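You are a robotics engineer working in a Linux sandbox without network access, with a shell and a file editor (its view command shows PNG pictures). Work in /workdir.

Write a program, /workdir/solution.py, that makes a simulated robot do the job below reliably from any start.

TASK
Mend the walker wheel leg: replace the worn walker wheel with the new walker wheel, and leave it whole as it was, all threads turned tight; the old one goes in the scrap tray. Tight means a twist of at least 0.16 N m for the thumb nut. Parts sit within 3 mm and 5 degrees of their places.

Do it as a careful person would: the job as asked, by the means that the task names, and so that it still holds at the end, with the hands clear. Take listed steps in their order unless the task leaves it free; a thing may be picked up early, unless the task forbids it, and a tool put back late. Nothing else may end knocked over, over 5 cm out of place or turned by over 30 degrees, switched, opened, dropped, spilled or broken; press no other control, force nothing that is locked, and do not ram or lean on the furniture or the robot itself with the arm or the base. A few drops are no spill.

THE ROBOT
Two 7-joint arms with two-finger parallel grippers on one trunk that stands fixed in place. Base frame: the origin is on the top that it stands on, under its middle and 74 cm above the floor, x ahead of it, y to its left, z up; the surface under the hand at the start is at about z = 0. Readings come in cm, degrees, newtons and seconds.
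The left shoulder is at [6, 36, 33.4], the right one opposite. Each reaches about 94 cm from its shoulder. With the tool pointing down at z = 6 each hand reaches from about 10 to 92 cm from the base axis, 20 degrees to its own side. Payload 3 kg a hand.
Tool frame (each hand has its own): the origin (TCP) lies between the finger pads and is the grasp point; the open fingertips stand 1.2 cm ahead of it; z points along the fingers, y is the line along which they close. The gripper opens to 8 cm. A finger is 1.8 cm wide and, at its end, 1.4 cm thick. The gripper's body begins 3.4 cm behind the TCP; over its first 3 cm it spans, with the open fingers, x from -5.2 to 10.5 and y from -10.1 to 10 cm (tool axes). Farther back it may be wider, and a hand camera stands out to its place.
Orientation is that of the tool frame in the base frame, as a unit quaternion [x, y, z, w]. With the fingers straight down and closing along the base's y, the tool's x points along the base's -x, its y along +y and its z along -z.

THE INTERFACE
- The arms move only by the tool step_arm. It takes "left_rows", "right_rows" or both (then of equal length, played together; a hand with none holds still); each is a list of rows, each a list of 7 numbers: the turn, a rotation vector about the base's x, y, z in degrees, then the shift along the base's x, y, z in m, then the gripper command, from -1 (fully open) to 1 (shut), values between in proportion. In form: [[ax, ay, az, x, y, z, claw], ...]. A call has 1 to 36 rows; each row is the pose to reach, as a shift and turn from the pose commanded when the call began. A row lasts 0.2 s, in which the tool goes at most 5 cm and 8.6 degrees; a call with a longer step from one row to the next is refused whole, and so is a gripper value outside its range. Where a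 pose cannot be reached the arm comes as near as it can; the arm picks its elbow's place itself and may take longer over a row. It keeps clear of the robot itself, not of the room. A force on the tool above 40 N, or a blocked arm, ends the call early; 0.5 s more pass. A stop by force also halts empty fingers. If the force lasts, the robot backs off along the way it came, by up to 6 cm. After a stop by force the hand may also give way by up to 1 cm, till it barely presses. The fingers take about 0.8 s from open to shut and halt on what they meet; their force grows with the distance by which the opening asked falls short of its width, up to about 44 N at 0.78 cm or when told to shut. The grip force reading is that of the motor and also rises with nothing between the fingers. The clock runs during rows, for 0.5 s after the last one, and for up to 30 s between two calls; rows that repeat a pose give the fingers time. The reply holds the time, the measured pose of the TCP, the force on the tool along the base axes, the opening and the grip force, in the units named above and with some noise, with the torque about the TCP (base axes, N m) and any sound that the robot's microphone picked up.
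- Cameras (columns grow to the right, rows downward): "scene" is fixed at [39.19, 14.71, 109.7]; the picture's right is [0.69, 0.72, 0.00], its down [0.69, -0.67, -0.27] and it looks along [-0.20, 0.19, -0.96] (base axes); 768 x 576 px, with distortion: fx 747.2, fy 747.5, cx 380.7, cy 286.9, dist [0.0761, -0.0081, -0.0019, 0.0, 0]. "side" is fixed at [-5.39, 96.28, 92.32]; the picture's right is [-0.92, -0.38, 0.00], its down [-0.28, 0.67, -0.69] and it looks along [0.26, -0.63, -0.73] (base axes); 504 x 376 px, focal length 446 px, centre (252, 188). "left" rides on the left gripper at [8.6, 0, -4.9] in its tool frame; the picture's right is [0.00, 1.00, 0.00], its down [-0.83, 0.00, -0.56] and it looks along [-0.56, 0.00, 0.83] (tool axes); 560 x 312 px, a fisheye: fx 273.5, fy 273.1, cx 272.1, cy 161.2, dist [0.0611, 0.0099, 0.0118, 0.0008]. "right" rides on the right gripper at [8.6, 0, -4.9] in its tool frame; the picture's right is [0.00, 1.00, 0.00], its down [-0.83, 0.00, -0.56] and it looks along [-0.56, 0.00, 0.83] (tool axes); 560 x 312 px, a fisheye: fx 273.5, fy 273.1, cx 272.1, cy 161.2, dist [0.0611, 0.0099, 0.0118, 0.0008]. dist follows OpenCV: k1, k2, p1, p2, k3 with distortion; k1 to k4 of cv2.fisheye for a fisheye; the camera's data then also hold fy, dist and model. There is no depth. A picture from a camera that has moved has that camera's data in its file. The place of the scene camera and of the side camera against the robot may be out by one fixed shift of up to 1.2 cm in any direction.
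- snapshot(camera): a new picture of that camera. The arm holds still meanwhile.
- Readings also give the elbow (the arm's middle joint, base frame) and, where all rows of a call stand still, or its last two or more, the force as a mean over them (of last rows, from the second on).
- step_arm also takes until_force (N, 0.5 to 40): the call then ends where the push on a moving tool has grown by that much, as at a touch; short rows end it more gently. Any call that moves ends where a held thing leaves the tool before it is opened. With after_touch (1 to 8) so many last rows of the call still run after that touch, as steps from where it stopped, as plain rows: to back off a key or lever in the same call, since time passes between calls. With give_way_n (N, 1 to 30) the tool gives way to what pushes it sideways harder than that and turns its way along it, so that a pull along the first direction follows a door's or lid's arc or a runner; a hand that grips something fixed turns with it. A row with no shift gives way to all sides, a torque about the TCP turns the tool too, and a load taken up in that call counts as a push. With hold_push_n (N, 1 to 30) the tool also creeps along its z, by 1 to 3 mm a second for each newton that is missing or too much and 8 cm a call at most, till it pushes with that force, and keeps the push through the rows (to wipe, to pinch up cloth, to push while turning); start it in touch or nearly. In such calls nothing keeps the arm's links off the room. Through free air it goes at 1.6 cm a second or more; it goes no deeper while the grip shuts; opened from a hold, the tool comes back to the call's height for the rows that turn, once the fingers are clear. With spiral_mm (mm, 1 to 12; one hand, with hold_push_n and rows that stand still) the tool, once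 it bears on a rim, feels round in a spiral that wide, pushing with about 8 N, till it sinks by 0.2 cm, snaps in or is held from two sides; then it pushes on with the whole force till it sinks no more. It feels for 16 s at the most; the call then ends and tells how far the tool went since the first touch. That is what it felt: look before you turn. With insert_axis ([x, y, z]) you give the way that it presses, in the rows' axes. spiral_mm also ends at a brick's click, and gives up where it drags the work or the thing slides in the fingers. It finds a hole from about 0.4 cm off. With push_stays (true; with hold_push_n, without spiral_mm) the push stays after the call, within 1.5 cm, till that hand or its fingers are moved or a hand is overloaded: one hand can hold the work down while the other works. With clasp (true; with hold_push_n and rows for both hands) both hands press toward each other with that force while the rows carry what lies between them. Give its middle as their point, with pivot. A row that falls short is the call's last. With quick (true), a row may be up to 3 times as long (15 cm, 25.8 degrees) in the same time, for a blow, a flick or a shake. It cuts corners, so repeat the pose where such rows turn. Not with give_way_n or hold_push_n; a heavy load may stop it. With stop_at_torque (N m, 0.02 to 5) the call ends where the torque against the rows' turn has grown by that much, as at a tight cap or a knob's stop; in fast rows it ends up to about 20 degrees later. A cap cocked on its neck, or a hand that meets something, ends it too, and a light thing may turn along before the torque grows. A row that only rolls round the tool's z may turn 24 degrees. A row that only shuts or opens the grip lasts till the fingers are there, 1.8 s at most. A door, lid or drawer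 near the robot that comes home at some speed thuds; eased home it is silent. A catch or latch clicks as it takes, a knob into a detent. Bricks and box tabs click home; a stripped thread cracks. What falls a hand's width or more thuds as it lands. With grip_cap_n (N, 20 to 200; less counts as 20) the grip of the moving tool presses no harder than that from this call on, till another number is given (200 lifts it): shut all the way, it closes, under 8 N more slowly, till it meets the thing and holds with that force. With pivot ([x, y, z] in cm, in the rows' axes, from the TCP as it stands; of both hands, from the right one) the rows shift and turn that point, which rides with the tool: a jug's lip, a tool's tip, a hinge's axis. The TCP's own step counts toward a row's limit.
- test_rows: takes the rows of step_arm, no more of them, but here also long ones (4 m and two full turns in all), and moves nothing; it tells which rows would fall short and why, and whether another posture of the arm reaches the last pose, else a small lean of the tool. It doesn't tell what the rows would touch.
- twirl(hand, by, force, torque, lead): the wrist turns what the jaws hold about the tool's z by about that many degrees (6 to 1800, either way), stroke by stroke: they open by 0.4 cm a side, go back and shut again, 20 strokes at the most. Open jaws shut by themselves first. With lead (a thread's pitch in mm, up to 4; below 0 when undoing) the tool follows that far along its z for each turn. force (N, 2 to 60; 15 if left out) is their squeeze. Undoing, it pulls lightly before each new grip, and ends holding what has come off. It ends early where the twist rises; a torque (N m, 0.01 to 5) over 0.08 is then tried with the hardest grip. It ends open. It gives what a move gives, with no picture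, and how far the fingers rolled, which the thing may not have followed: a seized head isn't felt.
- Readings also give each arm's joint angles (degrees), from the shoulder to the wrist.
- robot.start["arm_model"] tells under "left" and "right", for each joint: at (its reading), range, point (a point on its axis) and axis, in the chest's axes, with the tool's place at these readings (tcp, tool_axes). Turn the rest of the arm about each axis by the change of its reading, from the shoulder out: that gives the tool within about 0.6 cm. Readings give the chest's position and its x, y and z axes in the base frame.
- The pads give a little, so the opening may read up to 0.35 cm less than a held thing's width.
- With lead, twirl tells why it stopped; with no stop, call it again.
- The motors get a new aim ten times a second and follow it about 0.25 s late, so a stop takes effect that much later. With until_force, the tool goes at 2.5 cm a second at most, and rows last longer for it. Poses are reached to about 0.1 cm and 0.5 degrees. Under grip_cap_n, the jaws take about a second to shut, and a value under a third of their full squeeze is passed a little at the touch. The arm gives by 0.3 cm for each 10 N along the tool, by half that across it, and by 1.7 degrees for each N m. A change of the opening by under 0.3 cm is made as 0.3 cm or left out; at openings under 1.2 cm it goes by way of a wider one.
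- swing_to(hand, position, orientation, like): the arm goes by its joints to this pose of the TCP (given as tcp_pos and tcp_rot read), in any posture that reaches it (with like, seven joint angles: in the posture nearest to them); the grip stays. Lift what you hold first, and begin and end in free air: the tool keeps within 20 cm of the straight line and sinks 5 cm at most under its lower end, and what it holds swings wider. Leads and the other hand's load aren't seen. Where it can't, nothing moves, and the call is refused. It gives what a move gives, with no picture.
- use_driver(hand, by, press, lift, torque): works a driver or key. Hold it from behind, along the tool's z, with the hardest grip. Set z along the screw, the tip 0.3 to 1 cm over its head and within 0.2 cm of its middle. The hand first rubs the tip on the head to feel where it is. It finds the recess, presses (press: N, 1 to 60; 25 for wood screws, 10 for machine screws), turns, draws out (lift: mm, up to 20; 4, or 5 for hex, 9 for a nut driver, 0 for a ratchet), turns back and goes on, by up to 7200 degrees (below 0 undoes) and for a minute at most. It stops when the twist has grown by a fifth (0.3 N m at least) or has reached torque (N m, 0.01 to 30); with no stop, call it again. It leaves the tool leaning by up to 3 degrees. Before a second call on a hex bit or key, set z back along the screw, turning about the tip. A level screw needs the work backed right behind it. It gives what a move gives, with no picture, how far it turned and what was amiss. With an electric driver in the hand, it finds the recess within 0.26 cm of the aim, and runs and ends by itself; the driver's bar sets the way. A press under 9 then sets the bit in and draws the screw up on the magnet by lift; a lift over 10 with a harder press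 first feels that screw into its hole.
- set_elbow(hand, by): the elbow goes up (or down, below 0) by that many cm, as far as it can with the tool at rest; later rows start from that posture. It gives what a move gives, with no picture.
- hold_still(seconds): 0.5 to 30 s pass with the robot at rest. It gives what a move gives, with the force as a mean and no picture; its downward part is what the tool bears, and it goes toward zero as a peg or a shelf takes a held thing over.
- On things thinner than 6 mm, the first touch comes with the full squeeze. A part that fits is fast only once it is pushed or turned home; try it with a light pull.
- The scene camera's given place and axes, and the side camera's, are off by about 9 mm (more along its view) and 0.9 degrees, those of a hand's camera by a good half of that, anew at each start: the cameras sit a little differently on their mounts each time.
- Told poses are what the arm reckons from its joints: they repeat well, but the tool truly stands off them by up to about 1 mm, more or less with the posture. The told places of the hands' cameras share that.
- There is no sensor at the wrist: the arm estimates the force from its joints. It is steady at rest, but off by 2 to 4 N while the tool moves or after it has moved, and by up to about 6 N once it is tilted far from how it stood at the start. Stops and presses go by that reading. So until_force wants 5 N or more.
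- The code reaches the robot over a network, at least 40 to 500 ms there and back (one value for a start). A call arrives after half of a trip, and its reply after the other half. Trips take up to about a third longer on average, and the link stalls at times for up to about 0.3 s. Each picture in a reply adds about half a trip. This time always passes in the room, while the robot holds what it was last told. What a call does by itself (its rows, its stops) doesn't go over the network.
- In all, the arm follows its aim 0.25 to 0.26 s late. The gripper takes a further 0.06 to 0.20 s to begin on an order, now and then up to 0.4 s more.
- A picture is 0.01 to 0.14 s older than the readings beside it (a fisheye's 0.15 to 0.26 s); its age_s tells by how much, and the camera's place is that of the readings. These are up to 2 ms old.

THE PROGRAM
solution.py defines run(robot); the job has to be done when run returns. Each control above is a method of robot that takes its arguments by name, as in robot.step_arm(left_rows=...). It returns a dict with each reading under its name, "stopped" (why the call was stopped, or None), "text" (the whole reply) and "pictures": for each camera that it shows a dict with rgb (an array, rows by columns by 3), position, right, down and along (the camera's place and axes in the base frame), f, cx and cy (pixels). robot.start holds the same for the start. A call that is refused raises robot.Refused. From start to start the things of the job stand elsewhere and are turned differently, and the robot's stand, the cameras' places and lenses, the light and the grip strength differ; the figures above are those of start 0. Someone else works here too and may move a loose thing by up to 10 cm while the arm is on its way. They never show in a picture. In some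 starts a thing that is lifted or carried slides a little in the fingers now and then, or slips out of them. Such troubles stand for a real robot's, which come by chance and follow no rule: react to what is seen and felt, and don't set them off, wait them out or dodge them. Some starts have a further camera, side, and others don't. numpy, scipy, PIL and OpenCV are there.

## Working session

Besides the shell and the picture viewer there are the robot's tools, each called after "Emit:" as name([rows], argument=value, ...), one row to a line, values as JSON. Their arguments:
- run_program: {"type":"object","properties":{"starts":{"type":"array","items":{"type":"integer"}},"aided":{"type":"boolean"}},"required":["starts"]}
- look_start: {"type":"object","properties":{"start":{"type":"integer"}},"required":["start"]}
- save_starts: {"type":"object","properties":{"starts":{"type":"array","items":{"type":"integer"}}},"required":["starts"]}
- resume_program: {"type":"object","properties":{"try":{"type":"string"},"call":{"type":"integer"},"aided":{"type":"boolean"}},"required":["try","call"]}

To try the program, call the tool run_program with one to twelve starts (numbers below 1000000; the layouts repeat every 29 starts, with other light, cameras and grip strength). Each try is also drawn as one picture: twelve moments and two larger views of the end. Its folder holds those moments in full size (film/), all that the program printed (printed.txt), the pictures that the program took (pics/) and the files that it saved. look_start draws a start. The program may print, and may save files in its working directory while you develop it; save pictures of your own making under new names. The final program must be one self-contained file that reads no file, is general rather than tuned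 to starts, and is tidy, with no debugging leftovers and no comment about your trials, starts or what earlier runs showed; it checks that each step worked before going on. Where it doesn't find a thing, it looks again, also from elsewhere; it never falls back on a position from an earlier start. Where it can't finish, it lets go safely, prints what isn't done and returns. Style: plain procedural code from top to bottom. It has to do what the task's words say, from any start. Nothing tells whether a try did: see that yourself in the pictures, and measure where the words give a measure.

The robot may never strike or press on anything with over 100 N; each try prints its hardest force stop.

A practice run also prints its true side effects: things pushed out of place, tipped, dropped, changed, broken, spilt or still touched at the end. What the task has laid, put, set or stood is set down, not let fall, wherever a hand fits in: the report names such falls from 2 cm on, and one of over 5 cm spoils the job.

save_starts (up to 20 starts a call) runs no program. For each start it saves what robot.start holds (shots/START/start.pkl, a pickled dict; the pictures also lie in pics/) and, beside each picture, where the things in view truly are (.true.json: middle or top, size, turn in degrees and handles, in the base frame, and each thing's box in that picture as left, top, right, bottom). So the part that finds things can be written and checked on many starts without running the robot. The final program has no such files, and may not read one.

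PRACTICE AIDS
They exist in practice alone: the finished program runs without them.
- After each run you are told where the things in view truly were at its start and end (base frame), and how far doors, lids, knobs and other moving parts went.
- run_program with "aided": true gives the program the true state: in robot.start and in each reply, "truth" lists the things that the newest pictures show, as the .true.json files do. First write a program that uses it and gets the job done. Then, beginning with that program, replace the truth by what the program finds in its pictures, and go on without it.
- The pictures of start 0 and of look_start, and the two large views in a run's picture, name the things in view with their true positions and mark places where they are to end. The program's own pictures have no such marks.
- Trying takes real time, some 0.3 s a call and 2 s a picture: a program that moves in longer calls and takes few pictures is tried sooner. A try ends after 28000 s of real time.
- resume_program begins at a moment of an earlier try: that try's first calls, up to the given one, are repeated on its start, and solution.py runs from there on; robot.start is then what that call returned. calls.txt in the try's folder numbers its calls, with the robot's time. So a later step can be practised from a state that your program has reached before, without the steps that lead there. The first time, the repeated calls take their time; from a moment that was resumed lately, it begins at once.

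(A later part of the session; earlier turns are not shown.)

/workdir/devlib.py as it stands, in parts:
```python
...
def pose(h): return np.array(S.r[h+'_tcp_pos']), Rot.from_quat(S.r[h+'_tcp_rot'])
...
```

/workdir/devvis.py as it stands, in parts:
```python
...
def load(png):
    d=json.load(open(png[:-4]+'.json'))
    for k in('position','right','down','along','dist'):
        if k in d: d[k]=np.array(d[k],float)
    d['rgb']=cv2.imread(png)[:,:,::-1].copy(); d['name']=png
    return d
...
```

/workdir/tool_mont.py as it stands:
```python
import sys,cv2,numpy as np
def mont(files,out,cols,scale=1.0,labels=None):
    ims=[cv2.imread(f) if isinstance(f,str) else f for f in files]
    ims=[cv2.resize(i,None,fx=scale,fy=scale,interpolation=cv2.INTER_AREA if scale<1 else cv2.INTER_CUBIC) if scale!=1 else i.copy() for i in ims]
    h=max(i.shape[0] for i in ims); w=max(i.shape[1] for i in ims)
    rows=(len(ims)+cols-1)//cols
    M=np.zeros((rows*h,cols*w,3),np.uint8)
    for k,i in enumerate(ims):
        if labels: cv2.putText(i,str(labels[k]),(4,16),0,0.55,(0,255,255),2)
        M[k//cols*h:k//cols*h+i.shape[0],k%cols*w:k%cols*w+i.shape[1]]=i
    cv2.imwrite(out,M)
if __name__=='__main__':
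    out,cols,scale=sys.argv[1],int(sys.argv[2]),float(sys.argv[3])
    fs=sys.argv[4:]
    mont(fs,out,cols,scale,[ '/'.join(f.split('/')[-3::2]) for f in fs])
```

View /workdir/v/m1.png

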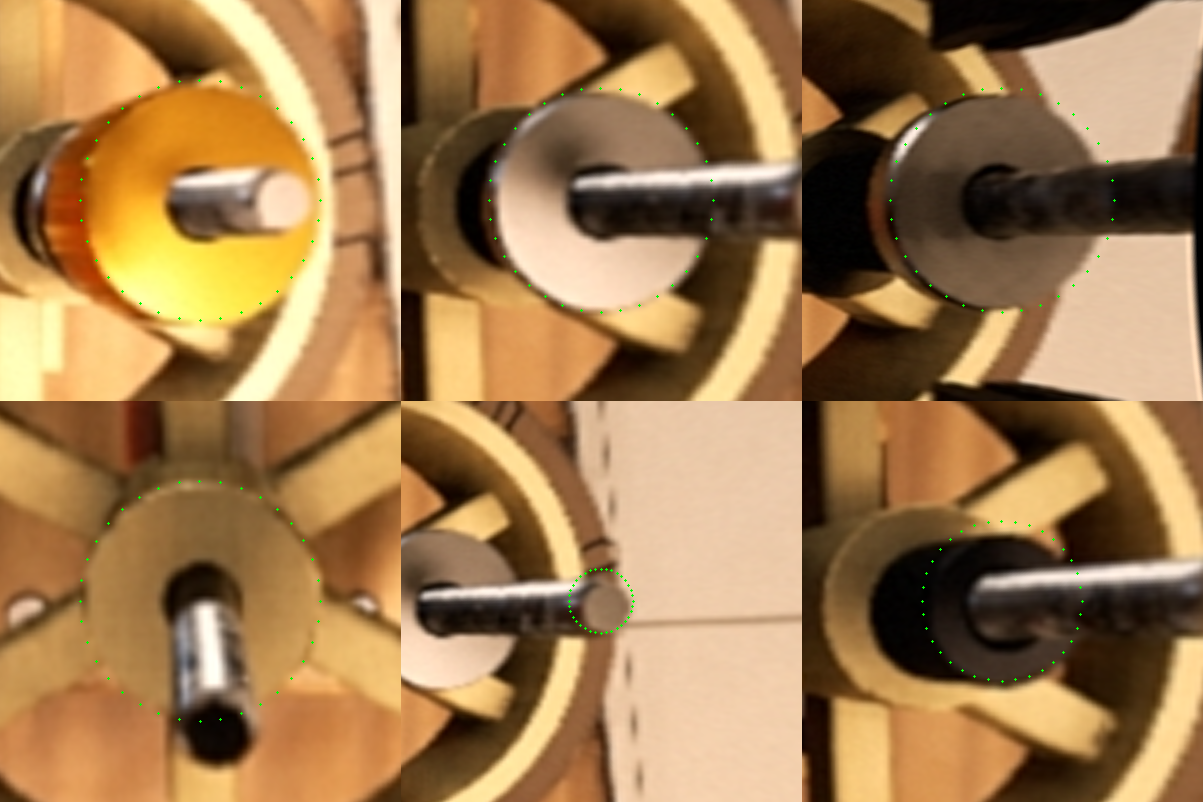

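```bash
cd /workdir; cat > p1_core.py <<'E'
"""Replace the worn wheel of the walker leg with the new one.

Lengths are in cm, angles in degrees. A pose is [x, y, z, yaw, tilt]: the hand camera
faces along yaw, and tilt leans the hand's body that way.
"""
from types import SimpleNamespace

import cv2
import numpy as np
from scipy.ndimage import gaussian_filter1d, map_coordinates
from scipy.optimize import least_squares
from scipy.spatial.transform import Rotation

HANDS = ("right", "left")
SIDE = {"right": -1, "left": 1}
DOWN = Rotation.from_quat([0, 1, 0, 0])
TIP = 1.2                    # the fingertips, ahead of the TCP

S = SimpleNamespace()


class Trouble(Exception):
    """A step that cannot be finished."""


# ---------------------------------------------------------------- arms

def turn(yaw, tilt=0.0):
    return Rotation.from_euler("ZY", [yaw, tilt], degrees=True) * DOWN


def heading(angle):
    return np.array([np.cos(np.radians(angle)), np.sin(np.radians(angle))])


def wrap(angle, middle=0.0):
    return (angle - middle + 180) % 360 - 180 + middle


def polar(hand, xy):
    """Distance and bearing of a place from the hand's shoulder."""
    d = np.asarray(xy[:2]) - S.arm[hand]["point"][0][:2]
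    return np.hypot(*d), wrap(np.degrees(np.arctan2(d[1], d[0])), -45 * SIDE[hand])


def easy_yaw(hand, xy):
    """The yaw at which the last joint is in the middle of its range."""
    return polar(hand, xy)[1] - 45 * SIDE[hand]


def tool_of(hand, joints):
    """The tool's place and axes, and the Jacobian, at these joint angles (radians)."""
    arm = S.arm[hand]
    axes, shift = np.eye(3), np.zeros(3)
    lines, points = [], []
    for axis, point, angle in zip(arm["axis"], arm["point"], joints - arm["at"]):
        lines.append(axes @ axis)
        points.append(axes @ point + shift)
        step = cv2.Rodrigues(lines[-1] * angle)[0]
        axes, shift = step @ axes, step @ (shift - points[-1]) + points[-1]
    tcp = axes @ arm["tcp"] + shift
    jacobian = np.vstack([np.cross(lines, tcp - np.array(points)).T, 30 * np.array(lines).T])
    return tcp, axes @ arm["tool_axes"].T, jacobian


def posture(hand, pose):
    """Elbow-up joint angles for a pose, and how far they keep from the joints' ends."""
    reach, bearing = polar(hand, pose)
    joints = np.radians([-SIDE[hand] * bearing, reach - 40, 0, 190 - 1.2 * reach, 0, 35,
                         SIDE[hand] * (pose[3] - bearing)])
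    goal = turn(*pose[3:]).as_matrix()
    free = [0, 1, 3, 4, 5, 6]
    for _ in range(25):
        tcp, axes, jacobian = tool_of(hand, joints)
        error = np.r_[pose[:3] - tcp, 30 * cv2.Rodrigues(goal @ axes.T)[0].ravel()]
        if np.linalg.norm(error) < 0.05:
            joints = np.degrees(joints)
            low, high = S.arm[hand]["range"].T
            return joints, min((joints - low).min(), (high - joints).min(), joints[3] - 35)
        j = jacobian[:, free]
        step = np.linalg.solve(j.T @ j + np.eye(6), j.T @ error)
        joints[free] += step / max(1, 2 * abs(step).max())
    return np.degrees(joints), -99.0


def reading(hand, name):
    return np.array(S.reply[f"{hand}_{name}"], float)


def tcp(hand):
    return reading(hand, "tcp_pos")


def adopt(hand):
    """Take the measured pose for the commanded one."""
    S.turned[hand] = Rotation.from_quat(reading(hand, "tcp_rot"))
    yaw, tilt, _ = (S.turned[hand] * DOWN.inv()).as_euler("ZYX", degrees=True)
    S.pose[hand] = np.r_[tcp(hand), wrap(yaw, easy_yaw(hand, tcp(hand))), tilt]


def rows_for(hand, poses, widths=None):
    widths = [S.width[hand]] * len(poses) if widths is None else widths
    back = S.turned[hand].inv()
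    return [[*map(float, (turn(*p[3:]) * back).as_rotvec(degrees=True)),
             *map(float, (p[:3] - S.pose[hand][:3]) / 100), float(1 - w / 4)]
            for p, w in zip(poses, widths)]


def play(hand, poses, widths=None, **options):
    """Run through the poses, one a row. Returns why the arm stopped early, or None."""
    widths = [S.width[hand]] * len(poses) if widths is None else widths
    for first in range(0, len(poses), 36):
        part, part_widths = poses[first:first + 36], widths[first:first + 36]
        S.reply = S.robot.step_arm(**{f"{hand}_rows": rows_for(hand, part, part_widths)}, **options)
        S.pose[hand], S.turned[hand] = np.array(part[-1], float), turn(*part[-1][3:])
        S.width[hand] = part_widths[-1]
        stopped = S.reply["stopped"] or ("out of reach" if "out of reach" in S.reply["text"] else None)
        if stopped or np.linalg.norm(tcp(hand) - S.pose[hand][:3]) > 0.5:
            adopt(hand)
        if stopped:
            return stopped
    return None


def line(start, end, pace=4.0):
    change = np.asarray(end, float) - start
    count = max(np.linalg.norm(change[:3]) / pace, np.hypot(*change[3:]) / 8, 1)
    return [start + change * t for t in np.linspace(0, 1, int(np.ceil(count)) + 1)[1:]]


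def arc(hand, start, end):
    """Poses from start to end that swing round the shoulder instead of cutting past it."""
    (r0, a0), (r1, a1) = polar(hand, start), polar(hand, end)
    length = np.linalg.norm([r1 - r0, np.radians(a1 - a0) * max(r0, r1), end[2] - start[2]])
    count = max(length / 4.5, np.hypot(*(end - start)[3:]) / 8, 1)
    poses = []
    for t in np.linspace(0, 1, int(np.ceil(count)) + 1)[1:]:
        poses.append(start + (end - start) * t)
        poses[-1][:2] = S.arm[hand]["point"][0][:2] + (r0 + (r1 - r0) * t) * heading(a0 + (a1 - a0) * t)
    return poses


def begin(robot):
    vars(S).clear()
    S.robot, S.reply = robot, robot.start
    S.arm, S.pose, S.turned, S.width = {}, {}, {}, {}
    chest = np.array(robot.start["chest position"])
    for hand in HANDS:
        arm = {key: np.array(value, float) for key, value in robot.start["arm_model"][hand].items()}
        arm["axis"] /= np.linalg.norm(arm["axis"], axis=1)[:, None]
        S.arm[hand] = dict(arm, at=np.radians(arm["at"]), point=arm["point"] + chest, tcp=arm["tcp"] + chest)
        S.width[hand] = 8.0
        adopt(hand)
E
cat > t4.py <<'E'
from p1_core import *
import pickle,time,json,glob
def truth(s):
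    th={}
    for f in glob.glob(f'shots/{s%29}/pics/*.true.json'):
        for t in json.load(open(f))['things']: th.setdefault(t['name'],t)
    return {k:np.array(v.get('centre',v.get('top'))+[v['yaw']]) for k,v in th.items()}
if __name__=='__main__':
  np.set_printoptions(precision=0,suppress=True,linewidth=200)
  begin(SimpleNamespace(start=pickle.load(open('shots/1/start.pkl','rb'))))
  t=time.time(); print(posture('right',np.array([36,4,11.6,0,0.])),time.time()-t)
  for h in ('left',):
    for z in(3.3,9.7,20):
      print(h,'z',z,'tilt 30; rows r, cols rel yaw',np.arange(-210,121,30))
      for r in(20,25,30,35,45,60,75,85):
        print('  r',r,np.array([posture(h,np.array([6+r,36,z,a,30.]))[1] for a in range(-210,121,30)]))
  for z in(1.2,12,20,30,44): print('vertical z',z,[(r,round(posture('right',np.array([6+r,-36,z,45,0.]))[1])) for r in(28,30,32,35,40,70,76,78,79,80)])
E
python3 t4.py
```

```text
(array([ 53.,  14.,   0., 138.,   0.,  29.,  53.]), np.float64(36.424253902375995)) 0.0024557113647460938
left z 3.3 tilt 30; rows r, cols rel yaw [-210 -180 -150 -120  -90  -60  -30    0   30   60   90  120]
  r 20 [-54. -57. -54.  -1.   0.   2.   4.   5.   4.   2.   0.  -1.]
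  r 25 [-148.  -42.    4.    5.    7.   10.   12.   13.   12.   10.    7.    5.]
  r 30 [-143.  -29.   12.   12.   14.   17.   21.   22.   21.   17.   14.   12.]
  r 35 [-137.  -19.   20.   19.   21.   25.   30.   31.   30.   25.   21.   19.]
  r 45 [-121.   -4.   35.   33.   37.   43.   49.   51.   49.   43.   37.   33.]
  r 60 [-87.  14.  46.  58.  59.  55.  50.  48.  50.  55.  59.  58.]
  r 75 [-48.  29.  46.  43.  29. -99. -99. -99. -99. -99.  29.  38.]
  r 85 [-25.  25.  18. -99. -99. -99. -99. -99. -99. -99. -99. -99.]
left z 9.7 tilt 30; rows r, cols rel yaw [-210 -180 -150 -120  -90  -60  -30    0   30   60   90  120]
  r 20 [-42. -42. -42. -13.  -9.  -3.   1.   3.   1.  -3.  -9. -13.]
  r 25 [-125.  -24.   -2.   -4.   -0.    6.   10.   11.   10.    6.   -0.   -4.]
  r 30 [-123.  -14.    6.    4.    8.   14.   19.   20.   19.   14.    8.    4.]
  r 35 [-118.   -6.   14.   12.   16.   23.   28.   30.   28.   23.   16.   12.]
  r 45 [-103.    6.   29.   28.   33.   41.   47.   50.   47.   41.   33.   28.]
  r 60 [-73.  21.  46.  54.  63.  62.  55.  51.  55.  62.  63.  53.]
  r 75 [-41.  29.  53.  50.  33. -99. -99. -99. -99. -99.  33.  34.]
  r 85 [-23.  29.  25. -99. -99. -99. -99. -99. -99. -99. -99. -99.]
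left z 20 tilt 30; rows r, cols rel yaw [-210 -180 -150 -120  -90  -60  -30    0   30   60   90  120]
  r 20 [-99. -99. -99. -21.  -9.  -1.   4.   6.   4.  -1.  -9. -21.]
  r 25 [-29. -29. -23. -12.  -2.   7.  12.  14.  12.   7.  -2. -12.]
  r 30 [-47. -17. -10.  -3.   7.  15.  21.  23.  21.  15.   7.  -3.]
  r 35 [-58.  -7.   1.   6.  15.  23.  29.  32.  29.  23.  15.   6.]
  r 45 [-61.  10.  19.  24.  32.  42.  49.  52.  49.  42.  32.  24.]
  r 60 [-47.  29.  45.  51.  62.  64.  53.  49.  53.  64.  59.  40.]
  r 75 [-30.  29.  59.  52.  33. -99. -99. -99. -99. -99.  33.  27.]
  r 85 [-19.  29.  28.  -1. -99. -99. -99. -99. -99. -99. -99.  -1.]
vertical z 1.2 [(28, 2), (30, 5), (32, 8), (35, 13), (40, 21), (70, 46), (76, 29), (78, 18), (79, 9), (80, -99)]
vertical z 12 [(28, -4), (30, 0), (32, 3), (35, 9), (40, 18), (70, 56), (76, 34), (78, 24), (79, 17), (80, 8)]
vertical z 20 [(28, -1), (30, 2), (32, 5), (35, 10), (40, 19), (70, 54), (76, 32), (78, 21), (79, 14), (80, 4)]
vertical z 30 [(28, 8), (30, 11), (32, 14), (35, 18), (40, 26), (70, 48), (76, 23), (78, 7), (79, -99), (80, -99)]
vertical z 44 [(28, 28), (30, 30), (32, 32), (35, 36), (40, 42), (70, 26), (76, -99), (78, -99), (79, -99), (80, -99)]
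```

```bash
cd /workdir; cat > solution.py <<'E'
import sys,time,pickle; sys.path.insert(0,'/workdir')
from p1_core import *
def go(h,p,hold=0):
    p=np.array(p,float)
    r=play(h,arc(h,S.pose[h],p)+[p]*hold)
    if r: print('STOP',h,p,r)
def rest(h,z=44):
    xy=S.arm[h]['point'][0][:2]+38*heading(65*SIDE[h]); go(h,[*xy,z,65*SIDE[h],0])
def run(robot):
    t0=time.time()
    begin(robot)
    T={t['name']:np.array(t.get('centre',t.get('top'))) for t in robot.start['truth']}
    ax=T['worn walker wheel']; nw=T['new walker wheel']
    rest('left'); h='right'
    go(h,[42,-6,40,0,12]); robot.snapshot(camera=h)
    go(h,[26,-4,38,0,34]); robot.snapshot(camera=h)
    e=easy_yaw(h,ax)
    for dy in(-100,0,100):
        go(h,[*ax[:2],20,e+dy,0],1); robot.snapshot(camera=h)
    p=np.r_[ax[:2]-5*heading(e),18,e,0]
    go(h,p,1); robot.snapshot(camera=h)
    p=np.r_[ax[:2],17,e,0]
    go(h,p,1); robot.snapshot(camera=h)
    out=[]
    for i in range(4):
        err=tcp(h)-p[:3]; out.append(np.round(err*10,1).tolist())
        S.pose[h][:3]+=err*.7
        play(h,[p,p])
    print(out)
    go(h,[*ax[:2],24,e,0])
    h='left' if polar('left',nw)[0]>40 else 'right'
    if h=='left': rest('right')
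    b=polar(h,nw)[1]
    go(h,[*nw[:2],30,b-60*SIDE[h],30]); robot.snapshot(camera=h)
    go(h,[*nw[:2],15,b-60*SIDE[h],30],1); robot.snapshot(camera=h)
    print('real',round(time.time()-t0))
E
```

```text
(no output)
```

Emit:
run_program(starts=[29,32,35,38,41,44,47,50,53,56], aided=true)

```text
start 29: the program ran to its end; ended at 41 s after 24 calls; force stops 0; side effects: none; picture: runs/013_start29/film.png
truly, at the start (base frame, cm): new walker wheel middle [4.1, 16.4, 1.7], turned 166.0 degrees; spacer bush middle [31.0, 39.0, 10.5], turned -90.0 degrees; axle washer middle [31.0, 39.0, 11.3], turned -90.0 degrees; thumb nut middle [31.0, 39.0, 12.2], turned -90.0 degrees; axle cap middle [31.0, 39.0, 14.1], turned -90.0 degrees; worn walker wheel middle [31.0, 39.0, 8.1], turned -90.0 degrees; scrap top [25.8, 19.0, 0.4], turned -177.0 degrees; wheel leaflet middle [53.4, 54.6, 13.3], turned -99.0 degrees; knurled knob middle [36.0, -6.0, 1.0], turned -90.0 degrees; window lid middle [28.0, -7.5, 1.2], turned -90.0 degrees
truly, at the end (base frame, cm): new walker wheel middle [4.1, 16.4, 1.7], turned 166.0 degrees; axle washer middle [31.0, 39.0, 11.3], turned -90.0 degrees; thumb nut middle [31.0, 39.0, 12.2], turned -90.0 degrees; axle cap middle [31.0, 39.0, 14.1], turned -90.0 degrees; worn walker wheel middle [31.0, 39.0, 8.1], turned -90.0 degrees; scrap top [25.8, 19.0, 0.4], turned -177.0 degrees; scrap tray middle [25.8, 19.0, 1.8], turned -177.0 degrees; peg board middle [18.5, 55.0, 0.9], turned -90.0 degrees; wheel leaflet middle [53.4, 54.6, 13.3], turned -99.0 degrees
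STOP right [31.         39.         20.         16.55588312  0.        ] out of reach
[[-0.8, 0.0, -0.7], [-0.9, 0.2, -0.8], [0.5, 0.2, 0.2], [0.0, -0.3, 0.0]]
STOP right [  4.1         16.4         30.         152.06608289  30.        ] out of reach
STOP right [  4.1         16.4         15.         152.06608289  30.        ] out of reach
real 53

start 32: the program ran to its end; ended at 29 s after 24 calls; force stops 0; side effects: none; picture: runs/013_start32/film.png
truly, at the start (base frame, cm): new walker wheel middle [3.6, 17.5, 1.7], turned 146.0 degrees; spacer bush middle [31.0, 19.0, 10.5], turned -90.0 degrees; axle washer middle [31.0, 19.0, 11.3], turned -90.0 degrees; thumb nut middle [31.0, 19.0, 12.2], turned -90.0 degrees; axle cap middle [31.0, 19.0, 14.1], turned -90.0 degrees; worn walker wheel middle [31.0, 19.0, 8.1], turned -90.0 degrees; scrap top [35.1, -1.8, 0.4], turned -107.0 degrees; tablet stand middle [73.1, 56.7, 54.5], turned 85.0 degrees; tablet computer middle [74.8, 56.6, 57.1], turned 85.0 degrees; wheel leaflet middle [53.5, 33.1, 13.3], turned -93.0 degrees; scrap tray middle [35.1, -1.8, 1.8], turned -107.0 degrees
truly, at the end (base frame, cm): new walker wheel middle [3.6, 17.5, 1.7], turned 146.0 degrees; spacer bush middle [31.0, 19.0, 10.5], turned -90.0 degrees; axle washer middle [31.0, 19.0, 11.3], turned -90.0 degrees; thumb nut middle [31.0, 19.0, 12.2], turned -90.0 degrees; axle cap middle [31.0, 19.0, 14.1], turned -90.0 degrees; worn walker wheel middle [31.0, 19.0, 8.1], turned -90.0 degrees; scrap top [35.1, -1.8, 0.4], turned -107.0 degrees; peg board middle [18.5, 35.0, 0.9], turned -90.0 degrees; scrap tray middle [35.1, -1.8, 1.8], turned -107.0 degrees; wheel leaflet middle [53.5, 33.1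, 13.3], turned -93.0 degrees
[[0.0, 0.3, -0.2], [0.0, 0.2, -0.1], [0.0, 0.2, -0.1], [0.0, 0.2, -0.1]]
STOP right [  3.6         17.5         30.         152.55834538  30.        ] out of reach
STOP right [  3.6         17.5         15.         152.55834538  30.        ] out of reach
real 43

start 35: the program ran to its end; ended at 36 s after 25 calls; force stops 1, the hardest at 40 N; side effects: none; picture: runs/013_start35/film.png
truly, at the start (base frame, cm): new walker wheel middle [8.2, -18.1, 1.7], turned -55.0 degrees; spacer bush middle [36.0, -6.0, 10.5], turned -90.0 degrees; axle washer middle [36.0, -6.0, 11.3], turned -90.0 degrees; thumb nut middle [36.0, -6.0, 12.2], turned -90.0 degrees; axle cap middle [36.0, -6.0, 14.1], turned -90.0 degrees; worn walker wheel middle [36.0, -6.0, 8.1], turned -90.0 degrees; scrap top [52.4, -27.3, 0.4], turned -94.0 degrees; wheel leaflet middle [55.4, 4.5, 13.3], turned -89.0 degrees; scrap tray middle [52.4, -27.3, 1.8], turned -94.0 degrees
truly, at the end (base frame, cm): new walker wheel middle [8.2, -18.1, 1.7], turned -55.0 degrees; spacer bush middle [36.0, -6.0, 10.5], turned -90.0 degrees; axle washer middle [36.0, -6.0, 11.3], turned -90.0 degrees; thumb nut middle [36.0, -6.0, 12.2], turned -90.0 degrees; axle cap middle [36.0, -6.0, 14.1], turned -90.0 degrees; worn walker wheel middle [36.0, -6.0, 8.1], turned -90.0 degrees; scrap top [52.4, -27.3, 0.4], turned -94.0 degrees; peg board middle [23.5, 10.0, 0.9], turned -90.0 degrees; battery hatch middle [25.5, -63.5, 1.1], turned -90.0 degrees; dispenser battery middle [24.0, -73.0, 0.7], turned -90.0 degrees; dispenser battery middle [29.0, -73.0, 0.7], turned -90.0 degrees
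STOP left [22.05949395 70.42969591 44.         65.          0.        ] stopped in row 4 (left hand): the force on the tool passed its limit at 40 N (the readings are from after the stop); the commanded pose is now the measured one
[[-0.1, 0.5, -0.1], [-0.1, 0.2, -0.1], [-0.1, 0.3, -0.1], [1.0, -0.2, -0.3]]
STOP left [   8.2         -18.1          30.         -147.67089525   30.        ] out of reach
STOP left [   8.2         -18.1          15.         -147.67089525   30.        ] out of reach
real 50

start 38: the program ran to its end; ended at 35 s after 25 calls; force stops 1, the hardest at 40 N; side effects: none; picture: runs/013_start38/film.png
truly, at the start (base frame, cm): new walker wheel middle [8.1, -17.4, 1.7], turned -132.0 degrees; spacer bush middle [31.0, -1.0, 10.5], turned -90.0 degrees; axle washer middle [31.0, -1.0, 11.3], turned -90.0 degrees; thumb nut middle [31.0, -1.0, 12.2], turned -90.0 degrees; axle cap middle [31.0, -1.0, 14.1], turned -90.0 degrees; worn walker wheel middle [31.0, -1.0, 8.1], turned -90.0 degrees; scrap top [37.2, -20.5, 0.4], turned 105.0 degrees; wheel leaflet middle [52.8, 14.7, 13.3], turned -85.0 degrees; tablet stand middle [73.1, 36.7, 54.5], turned 85.0 degrees; tablet computer middle [74.8, 36.6, 57.1], turned 85.0 degrees; scrap tray middle [37.2, -20.5, 1.8], turned 105.0 degrees; knurled knob middle [36.0, -46.0, 1.0], turned -90.0 degrees
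truly, at the end (base frame, cm): new walker wheel middle [8.1, -17.4, 1.7], turned -132.0 degrees; axle washer middle [31.0, -1.0, 11.3], turned -90.0 degrees; thumb nut middle [31.0, -1.0, 12.2], turned -90.0 degrees; axle cap middle [31.0, -1.0, 14.1], turned -90.0 degrees; worn walker wheel middle [31.0, -1.0, 8.1], turned -90.0 degrees; scrap top [37.2, -20.5, 0.4], turned 105.0 degrees; scrap tray middle [37.2, -20.5, 1.8], turned 105.0 degrees; peg board middle [18.5, 15.0, 0.9], turned -90.0 degrees; dispenser battery middle [24.0, -68.0, 0.7], turned -90.0 degrees; dispenser battery middle [19.0, -68.0, 0.7], turned -90.0 degrees; battery hatch middle [20.5, -58.5, 1.1], turned -90.0 degrees; alarm lens middle [20.0, -49.5, 1.2], turned -90.0 degrees; window lid middle [28.0, -47.5, 1.2], turned -90.0 degrees
STOP left [22.02949395 70.44969591 44.         65.          0.        ] stopped in row 4 (left hand): the force on the tool passed its limit at 40 N (the readings are from after the stop); the commanded pose is now the measured one
[[-0.3, 0.2, -0.4], [-0.2, 0.0, -0.3], [0.1, -0.3, 0.2], [0.2, -0.3, 0.2]]
STOP left [   8.1         -17.4          30.         -147.71624465   30.        ] out of reach
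STOP left [   8.1         -17.4          15.         -147.71624465   30.        ] out of reach
real 48

start 41: the program ran to its end; ended at 44 s after 25 calls; force stops 0; side effects: none; picture: runs/013_start41/film.png
truly, at the start (base frame, cm): new walker wheel middle [23.2, -17.4, 1.7], turned -172.0 degrees; spacer bush middle [36.0, 4.0, 10.5], turned -90.0 degrees; axle washer middle [36.0, 4.0, 11.3], turned -90.0 degrees; thumb nut middle [36.0, 4.0, 12.2], turned -90.0 degrees; axle cap middle [36.0, 4.0, 14.1], turned -90.0 degrees; worn walker wheel middle [36.0, 4.0, 8.1], turned -90.0 degrees; scrap top [56.4, -13.3, 0.4], turned -93.0 degrees; wheel leaflet middle [55.7, 21.7, 13.3], turned -94.0 degrees; tablet stand middle [78.1, 41.7, 54.5], turned 85.0 degrees; scrap tray middle [56.4, -13.3, 1.8], turned -93.0 degrees; tablet computer middle [79.8, 41.6, 57.1], turned 85.0 degrees
truly, at the end (base frame, cm): new walker wheel middle [23.2, -17.4, 1.7], turned -172.0 degrees; spacer bush middle [36.0, 4.0, 10.5], turned -90.0 degrees; axle washer middle [36.0, 4.0, 11.3], turned -90.0 degrees; thumb nut middle [36.0, 4.0, 12.2], turned -90.0 degrees; axle cap middle [36.0, 4.0, 14.1], turned -90.0 degrees; worn walker wheel middle [36.0, 4.0, 8.1], turned -90.0 degrees; scrap top [56.4, -13.3, 0.4], turned -93.0 degrees; alarm lens middle [25.0, -44.5, 1.2], turned -90.0 degrees; window lid middle [33.0, -42.5, 1.2], turned -90.0 degrees; knurled knob middle [41.0, -41.0, 1.0], turned -90.0 degrees; scrap tray middle [56.4, -13.3, 1.8], turned -93.0 degrees; dispenser battery middle [24.0, -63.0, 0.7], turned -90.0 degrees; dispenser battery middle [29.0, -63.0, 0.7], turned -90.0 degrees
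[[-0.5, 0.7, -0.2], [0.7, -0.5, -0.1], [-0.7, -0.5, -0.2], [0.2, 0.2, 0.5]]
STOP left [  23.2         -17.4          15.         -132.14605888   30.        ] out of reach
real 52

start 44: the program ran to its end; ended at 47 s after 25 calls; force stops 0; side effects: none; picture: runs/013_start44/film.png
truly, at the start (base frame, cm): new walker wheel middle [12.3, -18.9, 1.7], turned -41.0 degrees; spacer bush middle [36.0, 4.0, 10.5], turned -90.0 degrees; axle washer middle [36.0, 4.0, 11.3], turned -90.0 degrees; thumb nut middle [36.0, 4.0, 12.2], turned -90.0 degrees; axle cap middle [36.0, 4.0, 14.1], turned -90.0 degrees; worn walker wheel middle [36.0, 4.0, 8.1], turned -90.0 degrees; scrap top [53.5, -17.5, 0.4], turned -60.0 degrees; wheel leaflet middle [56.7, 21.4, 13.3], turned -87.0 degrees; scrap tray middle [53.5, -17.5, 1.8], turned -60.0 degrees; knurled knob middle [41.0, -41.0, 1.0], turned -90.0 degrees; window lid middle [33.0, -42.5, 1.2], turned -90.0 degrees
truly, at the end (base frame, cm): new walker wheel middle [12.3, -18.9, 1.7], turned -41.0 degrees; spacer bush middle [36.0, 4.0, 10.5], turned -90.0 degrees; axle washer middle [36.0, 4.0, 11.3], turned -90.0 degrees; thumb nut middle [36.0, 4.0, 12.2], turned -90.0 degrees; axle cap middle [36.0, 4.0, 14.1], turned -90.0 degrees; worn walker wheel middle [36.0, 4.0, 8.1], turned -90.0 degrees; scrap top [53.5, -17.5, 0.4], turned -60.0 degrees; alarm lens middle [25.0, -44.5, 1.2], turned -90.0 degrees; window lid middle [33.0, -42.5, 1.2], turned -90.0 degrees; dispenser battery middle [24.0, -63.0, 0.7], turned -90.0 degrees; knurled knob middle [41.0, -41.0, 1.0], turned -90.0 degrees; dispenser battery middle [29.0, -63.0, 0.7], turned -90.0 degrees
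[[-0.2, 0.4, 0.1], [-0.2, 0.2, 0.0], [-0.2, 0.2, 0.1], [-0.2, 0.2, 0.1]]
STOP left [  12.3         -18.9          30.         -143.44340868   30.        ] out of reach
STOP left [  12.3         -18.9          15.         -143.44340868   30.        ] out of reach
real 49

start 47: the program ran to its end; ended at 41 s after 25 calls; force stops 0; side effects: none; picture: runs/013_start47/film.png
truly, at the start (base frame, cm): new walker wheel middle [22.5, -18.0, 1.7], turned -148.0 degrees; spacer bush middle [36.0, 14.0, 10.5], turned -90.0 degrees; axle washer middle [36.0, 14.0, 11.3], turned -90.0 degrees; thumb nut middle [36.0, 14.0, 12.2], turned -90.0 degrees; axle cap middle [36.0, 14.0, 14.1], turned -90.0 degrees; worn walker wheel middle [36.0, 14.0, 8.1], turned -90.0 degrees; scrap top [45.5, -7.8, 0.4], turned -61.0 degrees; wheel leaflet middle [60.5, 30.2, 13.3], turned -86.0 degrees; scrap tray middle [45.5, -7.8, 1.8], turned -61.0 degrees; knurled knob middle [41.0, -31.0, 1.0], turned -90.0 degrees
truly, at the end (base frame, cm): new walker wheel middle [22.5, -18.0, 1.7], turned -148.0 degrees; spacer bush middle [36.0, 14.0, 10.5], turned -90.0 degrees; axle washer middle [36.0, 14.0, 11.3], turned -90.0 degrees; thumb nut middle [36.0, 14.0, 12.2], turned -90.0 degrees; axle cap middle [36.0, 14.0, 14.1], turned -90.0 degrees; worn walker wheel middle [36.0, 14.0, 8.1], turned -90.0 degrees; scrap top [45.5, -7.8, 0.4], turned -61.0 degrees; alarm lens middle [25.0, -34.5, 1.2], turned -90.0 degrees; window lid middle [33.0, -32.5, 1.2], turned -90.0 degrees; knurled knob middle [41.0, -31.0, 1.0], turned -90.0 degrees; scrap tray middle [45.5, -7.8, 1.8], turned -61.0 degrees; battery hatch middle [25.5, -43.5, 1.1], turned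 -90.0 degrees; cup wheel middle [41.5, -45.5, 1.5], turned -50.0 degrees
[[0.2, -0.3, 0.3], [0.2, -0.3, 0.4], [-0.2, 0.7, -0.7], [0.5, -0.5, 0.0]]
STOP left [  22.5         -18.           15.         -133.01214141   30.        ] out of reach
real 51

start 50: the program ran to its end; ended at 40 s after 24 calls; force stops 0; side effects: none; picture: runs/013_start50/film.png
truly, at the start (base frame, cm): new walker wheel middle [17.2, 2.3, 1.7], turned -35.0 degrees; spacer bush middle [31.0, 9.0, 10.5], turned -90.0 degrees; axle washer middle [31.0, 9.0, 11.3], turned -90.0 degrees; thumb nut middle [31.0, 9.0, 12.2], turned -90.0 degrees; axle cap middle [31.0, 9.0, 14.1], turned -90.0 degrees; worn walker wheel middle [31.0, 9.0, 8.1], turned -90.0 degrees; scrap top [36.4, -17.6, 0.4], turned -98.0 degrees; wheel leaflet middle [50.6, 27.7, 13.3], turned -92.0 degrees; scrap tray middle [36.4, -17.6, 1.8], turned -98.0 degrees
truly, at the end (base frame, cm): new walker wheel middle [17.2, 2.3, 1.7], turned -35.0 degrees; spacer bush middle [31.0, 9.0, 10.5], turned -90.0 degrees; axle washer middle [31.0, 9.0, 11.3], turned -90.0 degrees; thumb nut middle [31.0, 9.0, 12.2], turned -90.0 degrees; axle cap middle [31.0, 9.0, 14.1], turned -90.0 degrees; worn walker wheel middle [31.0, 9.0, 8.1], turned -90.0 degrees; scrap top [36.4, -17.6, 0.4], turned -98.0 degrees; peg board middle [18.5, 25.0, 0.9], turned -90.0 degrees; scrap tray middle [36.4, -17.6, 1.8], turned -98.0 degrees; wheel leaflet middle [50.6, 27.7, 13.3], turned -92.0 degrees; window lid middle [28.0, -37.5, 1.2], turned -90.0 degrees; alarm lens middle [20.0, -39.5, 1.2], turned -90.0 degrees; knurled knob middle [36.0, -36.0, 1.0], turned -90.0 degrees
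[[-0.3, -0.3, -0.2], [-0.2, -0.4, 0.0], [0.6, 0.1, -0.3], [0.5, 1.1, -0.2]]
real 49

start 53: the program ran to its end; ended at 44 s after 25 calls; force stops 0; side effects: none; picture: runs/013_start53/film.png
truly, at the start (base frame, cm): new walker wheel middle [5.9, -18.8, 1.7], turned 86.0 degrees; spacer bush middle [36.0, 4.0, 10.5], turned -90.0 degrees; axle washer middle [36.0, 4.0, 11.3], turned -90.0 degrees; thumb nut middle [36.0, 4.0, 12.2], turned -90.0 degrees; axle cap middle [36.0, 4.0, 14.1], turned -90.0 degrees; worn walker wheel middle [36.0, 4.0, 8.1], turned -90.0 degrees; scrap top [40.6, -22.2, 0.4], turned -105.0 degrees; wheel leaflet middle [57.7, 18.2, 13.3], turned -95.0 degrees; knurled knob middle [41.0, -41.0, 1.0], turned -90.0 degrees; scrap tray middle [40.6, -22.2, 1.8], turned -105.0 degrees; window lid middle [33.0, -42.5, 1.2], turned -90.0 degrees; peg board middle [23.5, 20.0, 0.9], turned -90.0 degrees
truly, at the end (base frame, cm): new walker wheel middle [5.9, -18.8, 1.7], turned 86.0 degrees; spacer bush middle [36.0, 4.0, 10.5], turned -90.0 degrees; axle washer middle [36.0, 4.0, 11.3], turned -90.0 degrees; thumb nut middle [36.0, 4.0, 12.2], turned -90.0 degrees; axle cap middle [36.0, 4.0, 14.1], turned -90.0 degrees; worn walker wheel middle [36.0, 4.0, 8.1], turned -90.0 degrees; scrap top [40.6, -22.2, 0.4], turned -105.0 degrees; scrap tray middle [40.6, -22.2, 1.8], turned -105.0 degrees; alarm lens middle [25.0, -44.5, 1.2], turned -90.0 degrees; window lid middle [33.0, -42.5, 1.2], turned -90.0 degrees; dispenser battery middle [24.0, -63.0, 0.7], turned -90.0 degrees; dispenser battery middle [29.0, -63.0, 0.7], turned -90.0 degrees
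[[0.0, -0.8, 0.1], [-0.3, -0.1, -0.1], [-0.2, -0.1, -0.1], [-0.3, -0.1, -0.1]]
STOP left [   5.9         -18.8          30.         -150.09408166   30.        ] out of reach
STOP left [   5.9         -18.8          15.         -150.09408166   30.        ] out of reach
real 47

start 56: the program ran to its end; ended at 51 s after 25 calls; force stops 0; side effects: none; picture: runs/013_start56/film.png
truly, at the start (base frame, cm): new walker wheel middle [15.5, -9.0, 1.7], turned -154.0 degrees; spacer bush middle [36.0, 4.0, 10.5], turned -90.0 degrees; axle washer middle [36.0, 4.0, 11.3], turned -90.0 degrees; thumb nut middle [36.0, 4.0, 12.2], turned -90.0 degrees; axle cap middle [36.0, 4.0, 14.1], turned -90.0 degrees; worn walker wheel middle [36.0, 4.0, 8.1], turned -90.0 degrees; scrap top [52.6, -12.1, 0.4], turned -105.0 degrees; scrap tray middle [52.6, -12.1, 1.8], turned -105.0 degrees; wheel leaflet middle [54.9, 26.6, 13.3], turned -91.0 degrees; knurled knob middle [41.0, -41.0, 1.0], turned -90.0 degrees
truly, at the end (base frame, cm): new walker wheel middle [15.5, -9.0, 1.7], turned -154.0 degrees; spacer bush middle [36.0, 4.0, 10.5], turned -90.0 degrees; axle washer middle [36.0, 4.0, 11.3], turned -90.0 degrees; thumb nut middle [36.0, 4.0, 12.2], turned -90.0 degrees; axle cap middle [36.0, 4.0, 14.1], turned -90.0 degrees; worn walker wheel middle [36.0, 4.0, 8.1], turned -90.0 degrees; scrap top [52.6, -12.1, 0.4], turned -105.0 degrees; peg board middle [23.5, 20.0, 0.9], turned -90.0 degrees; alarm lens middle [25.0, -44.5, 1.2], turned -90.0 degrees; scrap tray middle [52.6, -12.1, 1.8], turned -105.0 degrees; window lid middle [33.0, -42.5, 1.2], turned -90.0 degrees; knurled knob middle [41.0, -41.0, 1.0], turned -90.0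 degrees; dispenser battery middle [24.0, -63.0, 0.7], turned -90.0 degrees; dispenser battery middle [29.0, -63.0, 0.7], turned -90.0 degrees
[[0.0, -0.4, -0.4], [0.2, 0.7, 0.6], [0.2, -0.8, -0.5], [0.1, 0.5, 0.5]]
real 60
```

```bash
cd /workdir; ls runs
```

```text
003_start3
004_start1
005_start1
006_start1
007_start1
008_start1
009_start1
010_start1
011_start1
012_start1
013_start29
013_start32
013_start35
013_start38
013_start41
013_start44
013_start47
013_start50
013_start53
013_start56
```

```bash
cd /workdir; ls runs/013_start38/pics | grep png | tr '\n' ' '; python3 tool_mont.py v/m1.png 3 1 $(for s in 29 35 41; do ls runs/013_start$s/pics/*right.png | sed -n '2p;3p'; ls runs/013_start$s/pics/*.png | tail -1; done)
```

```text
000_left.png 000_right.png 000_scene.png 000_side.png 003_right.png 006_right.png 008_right.png 011_right.png 013_right.png 016_right.png 018_right.png 028_left.png 031_left.png 
```

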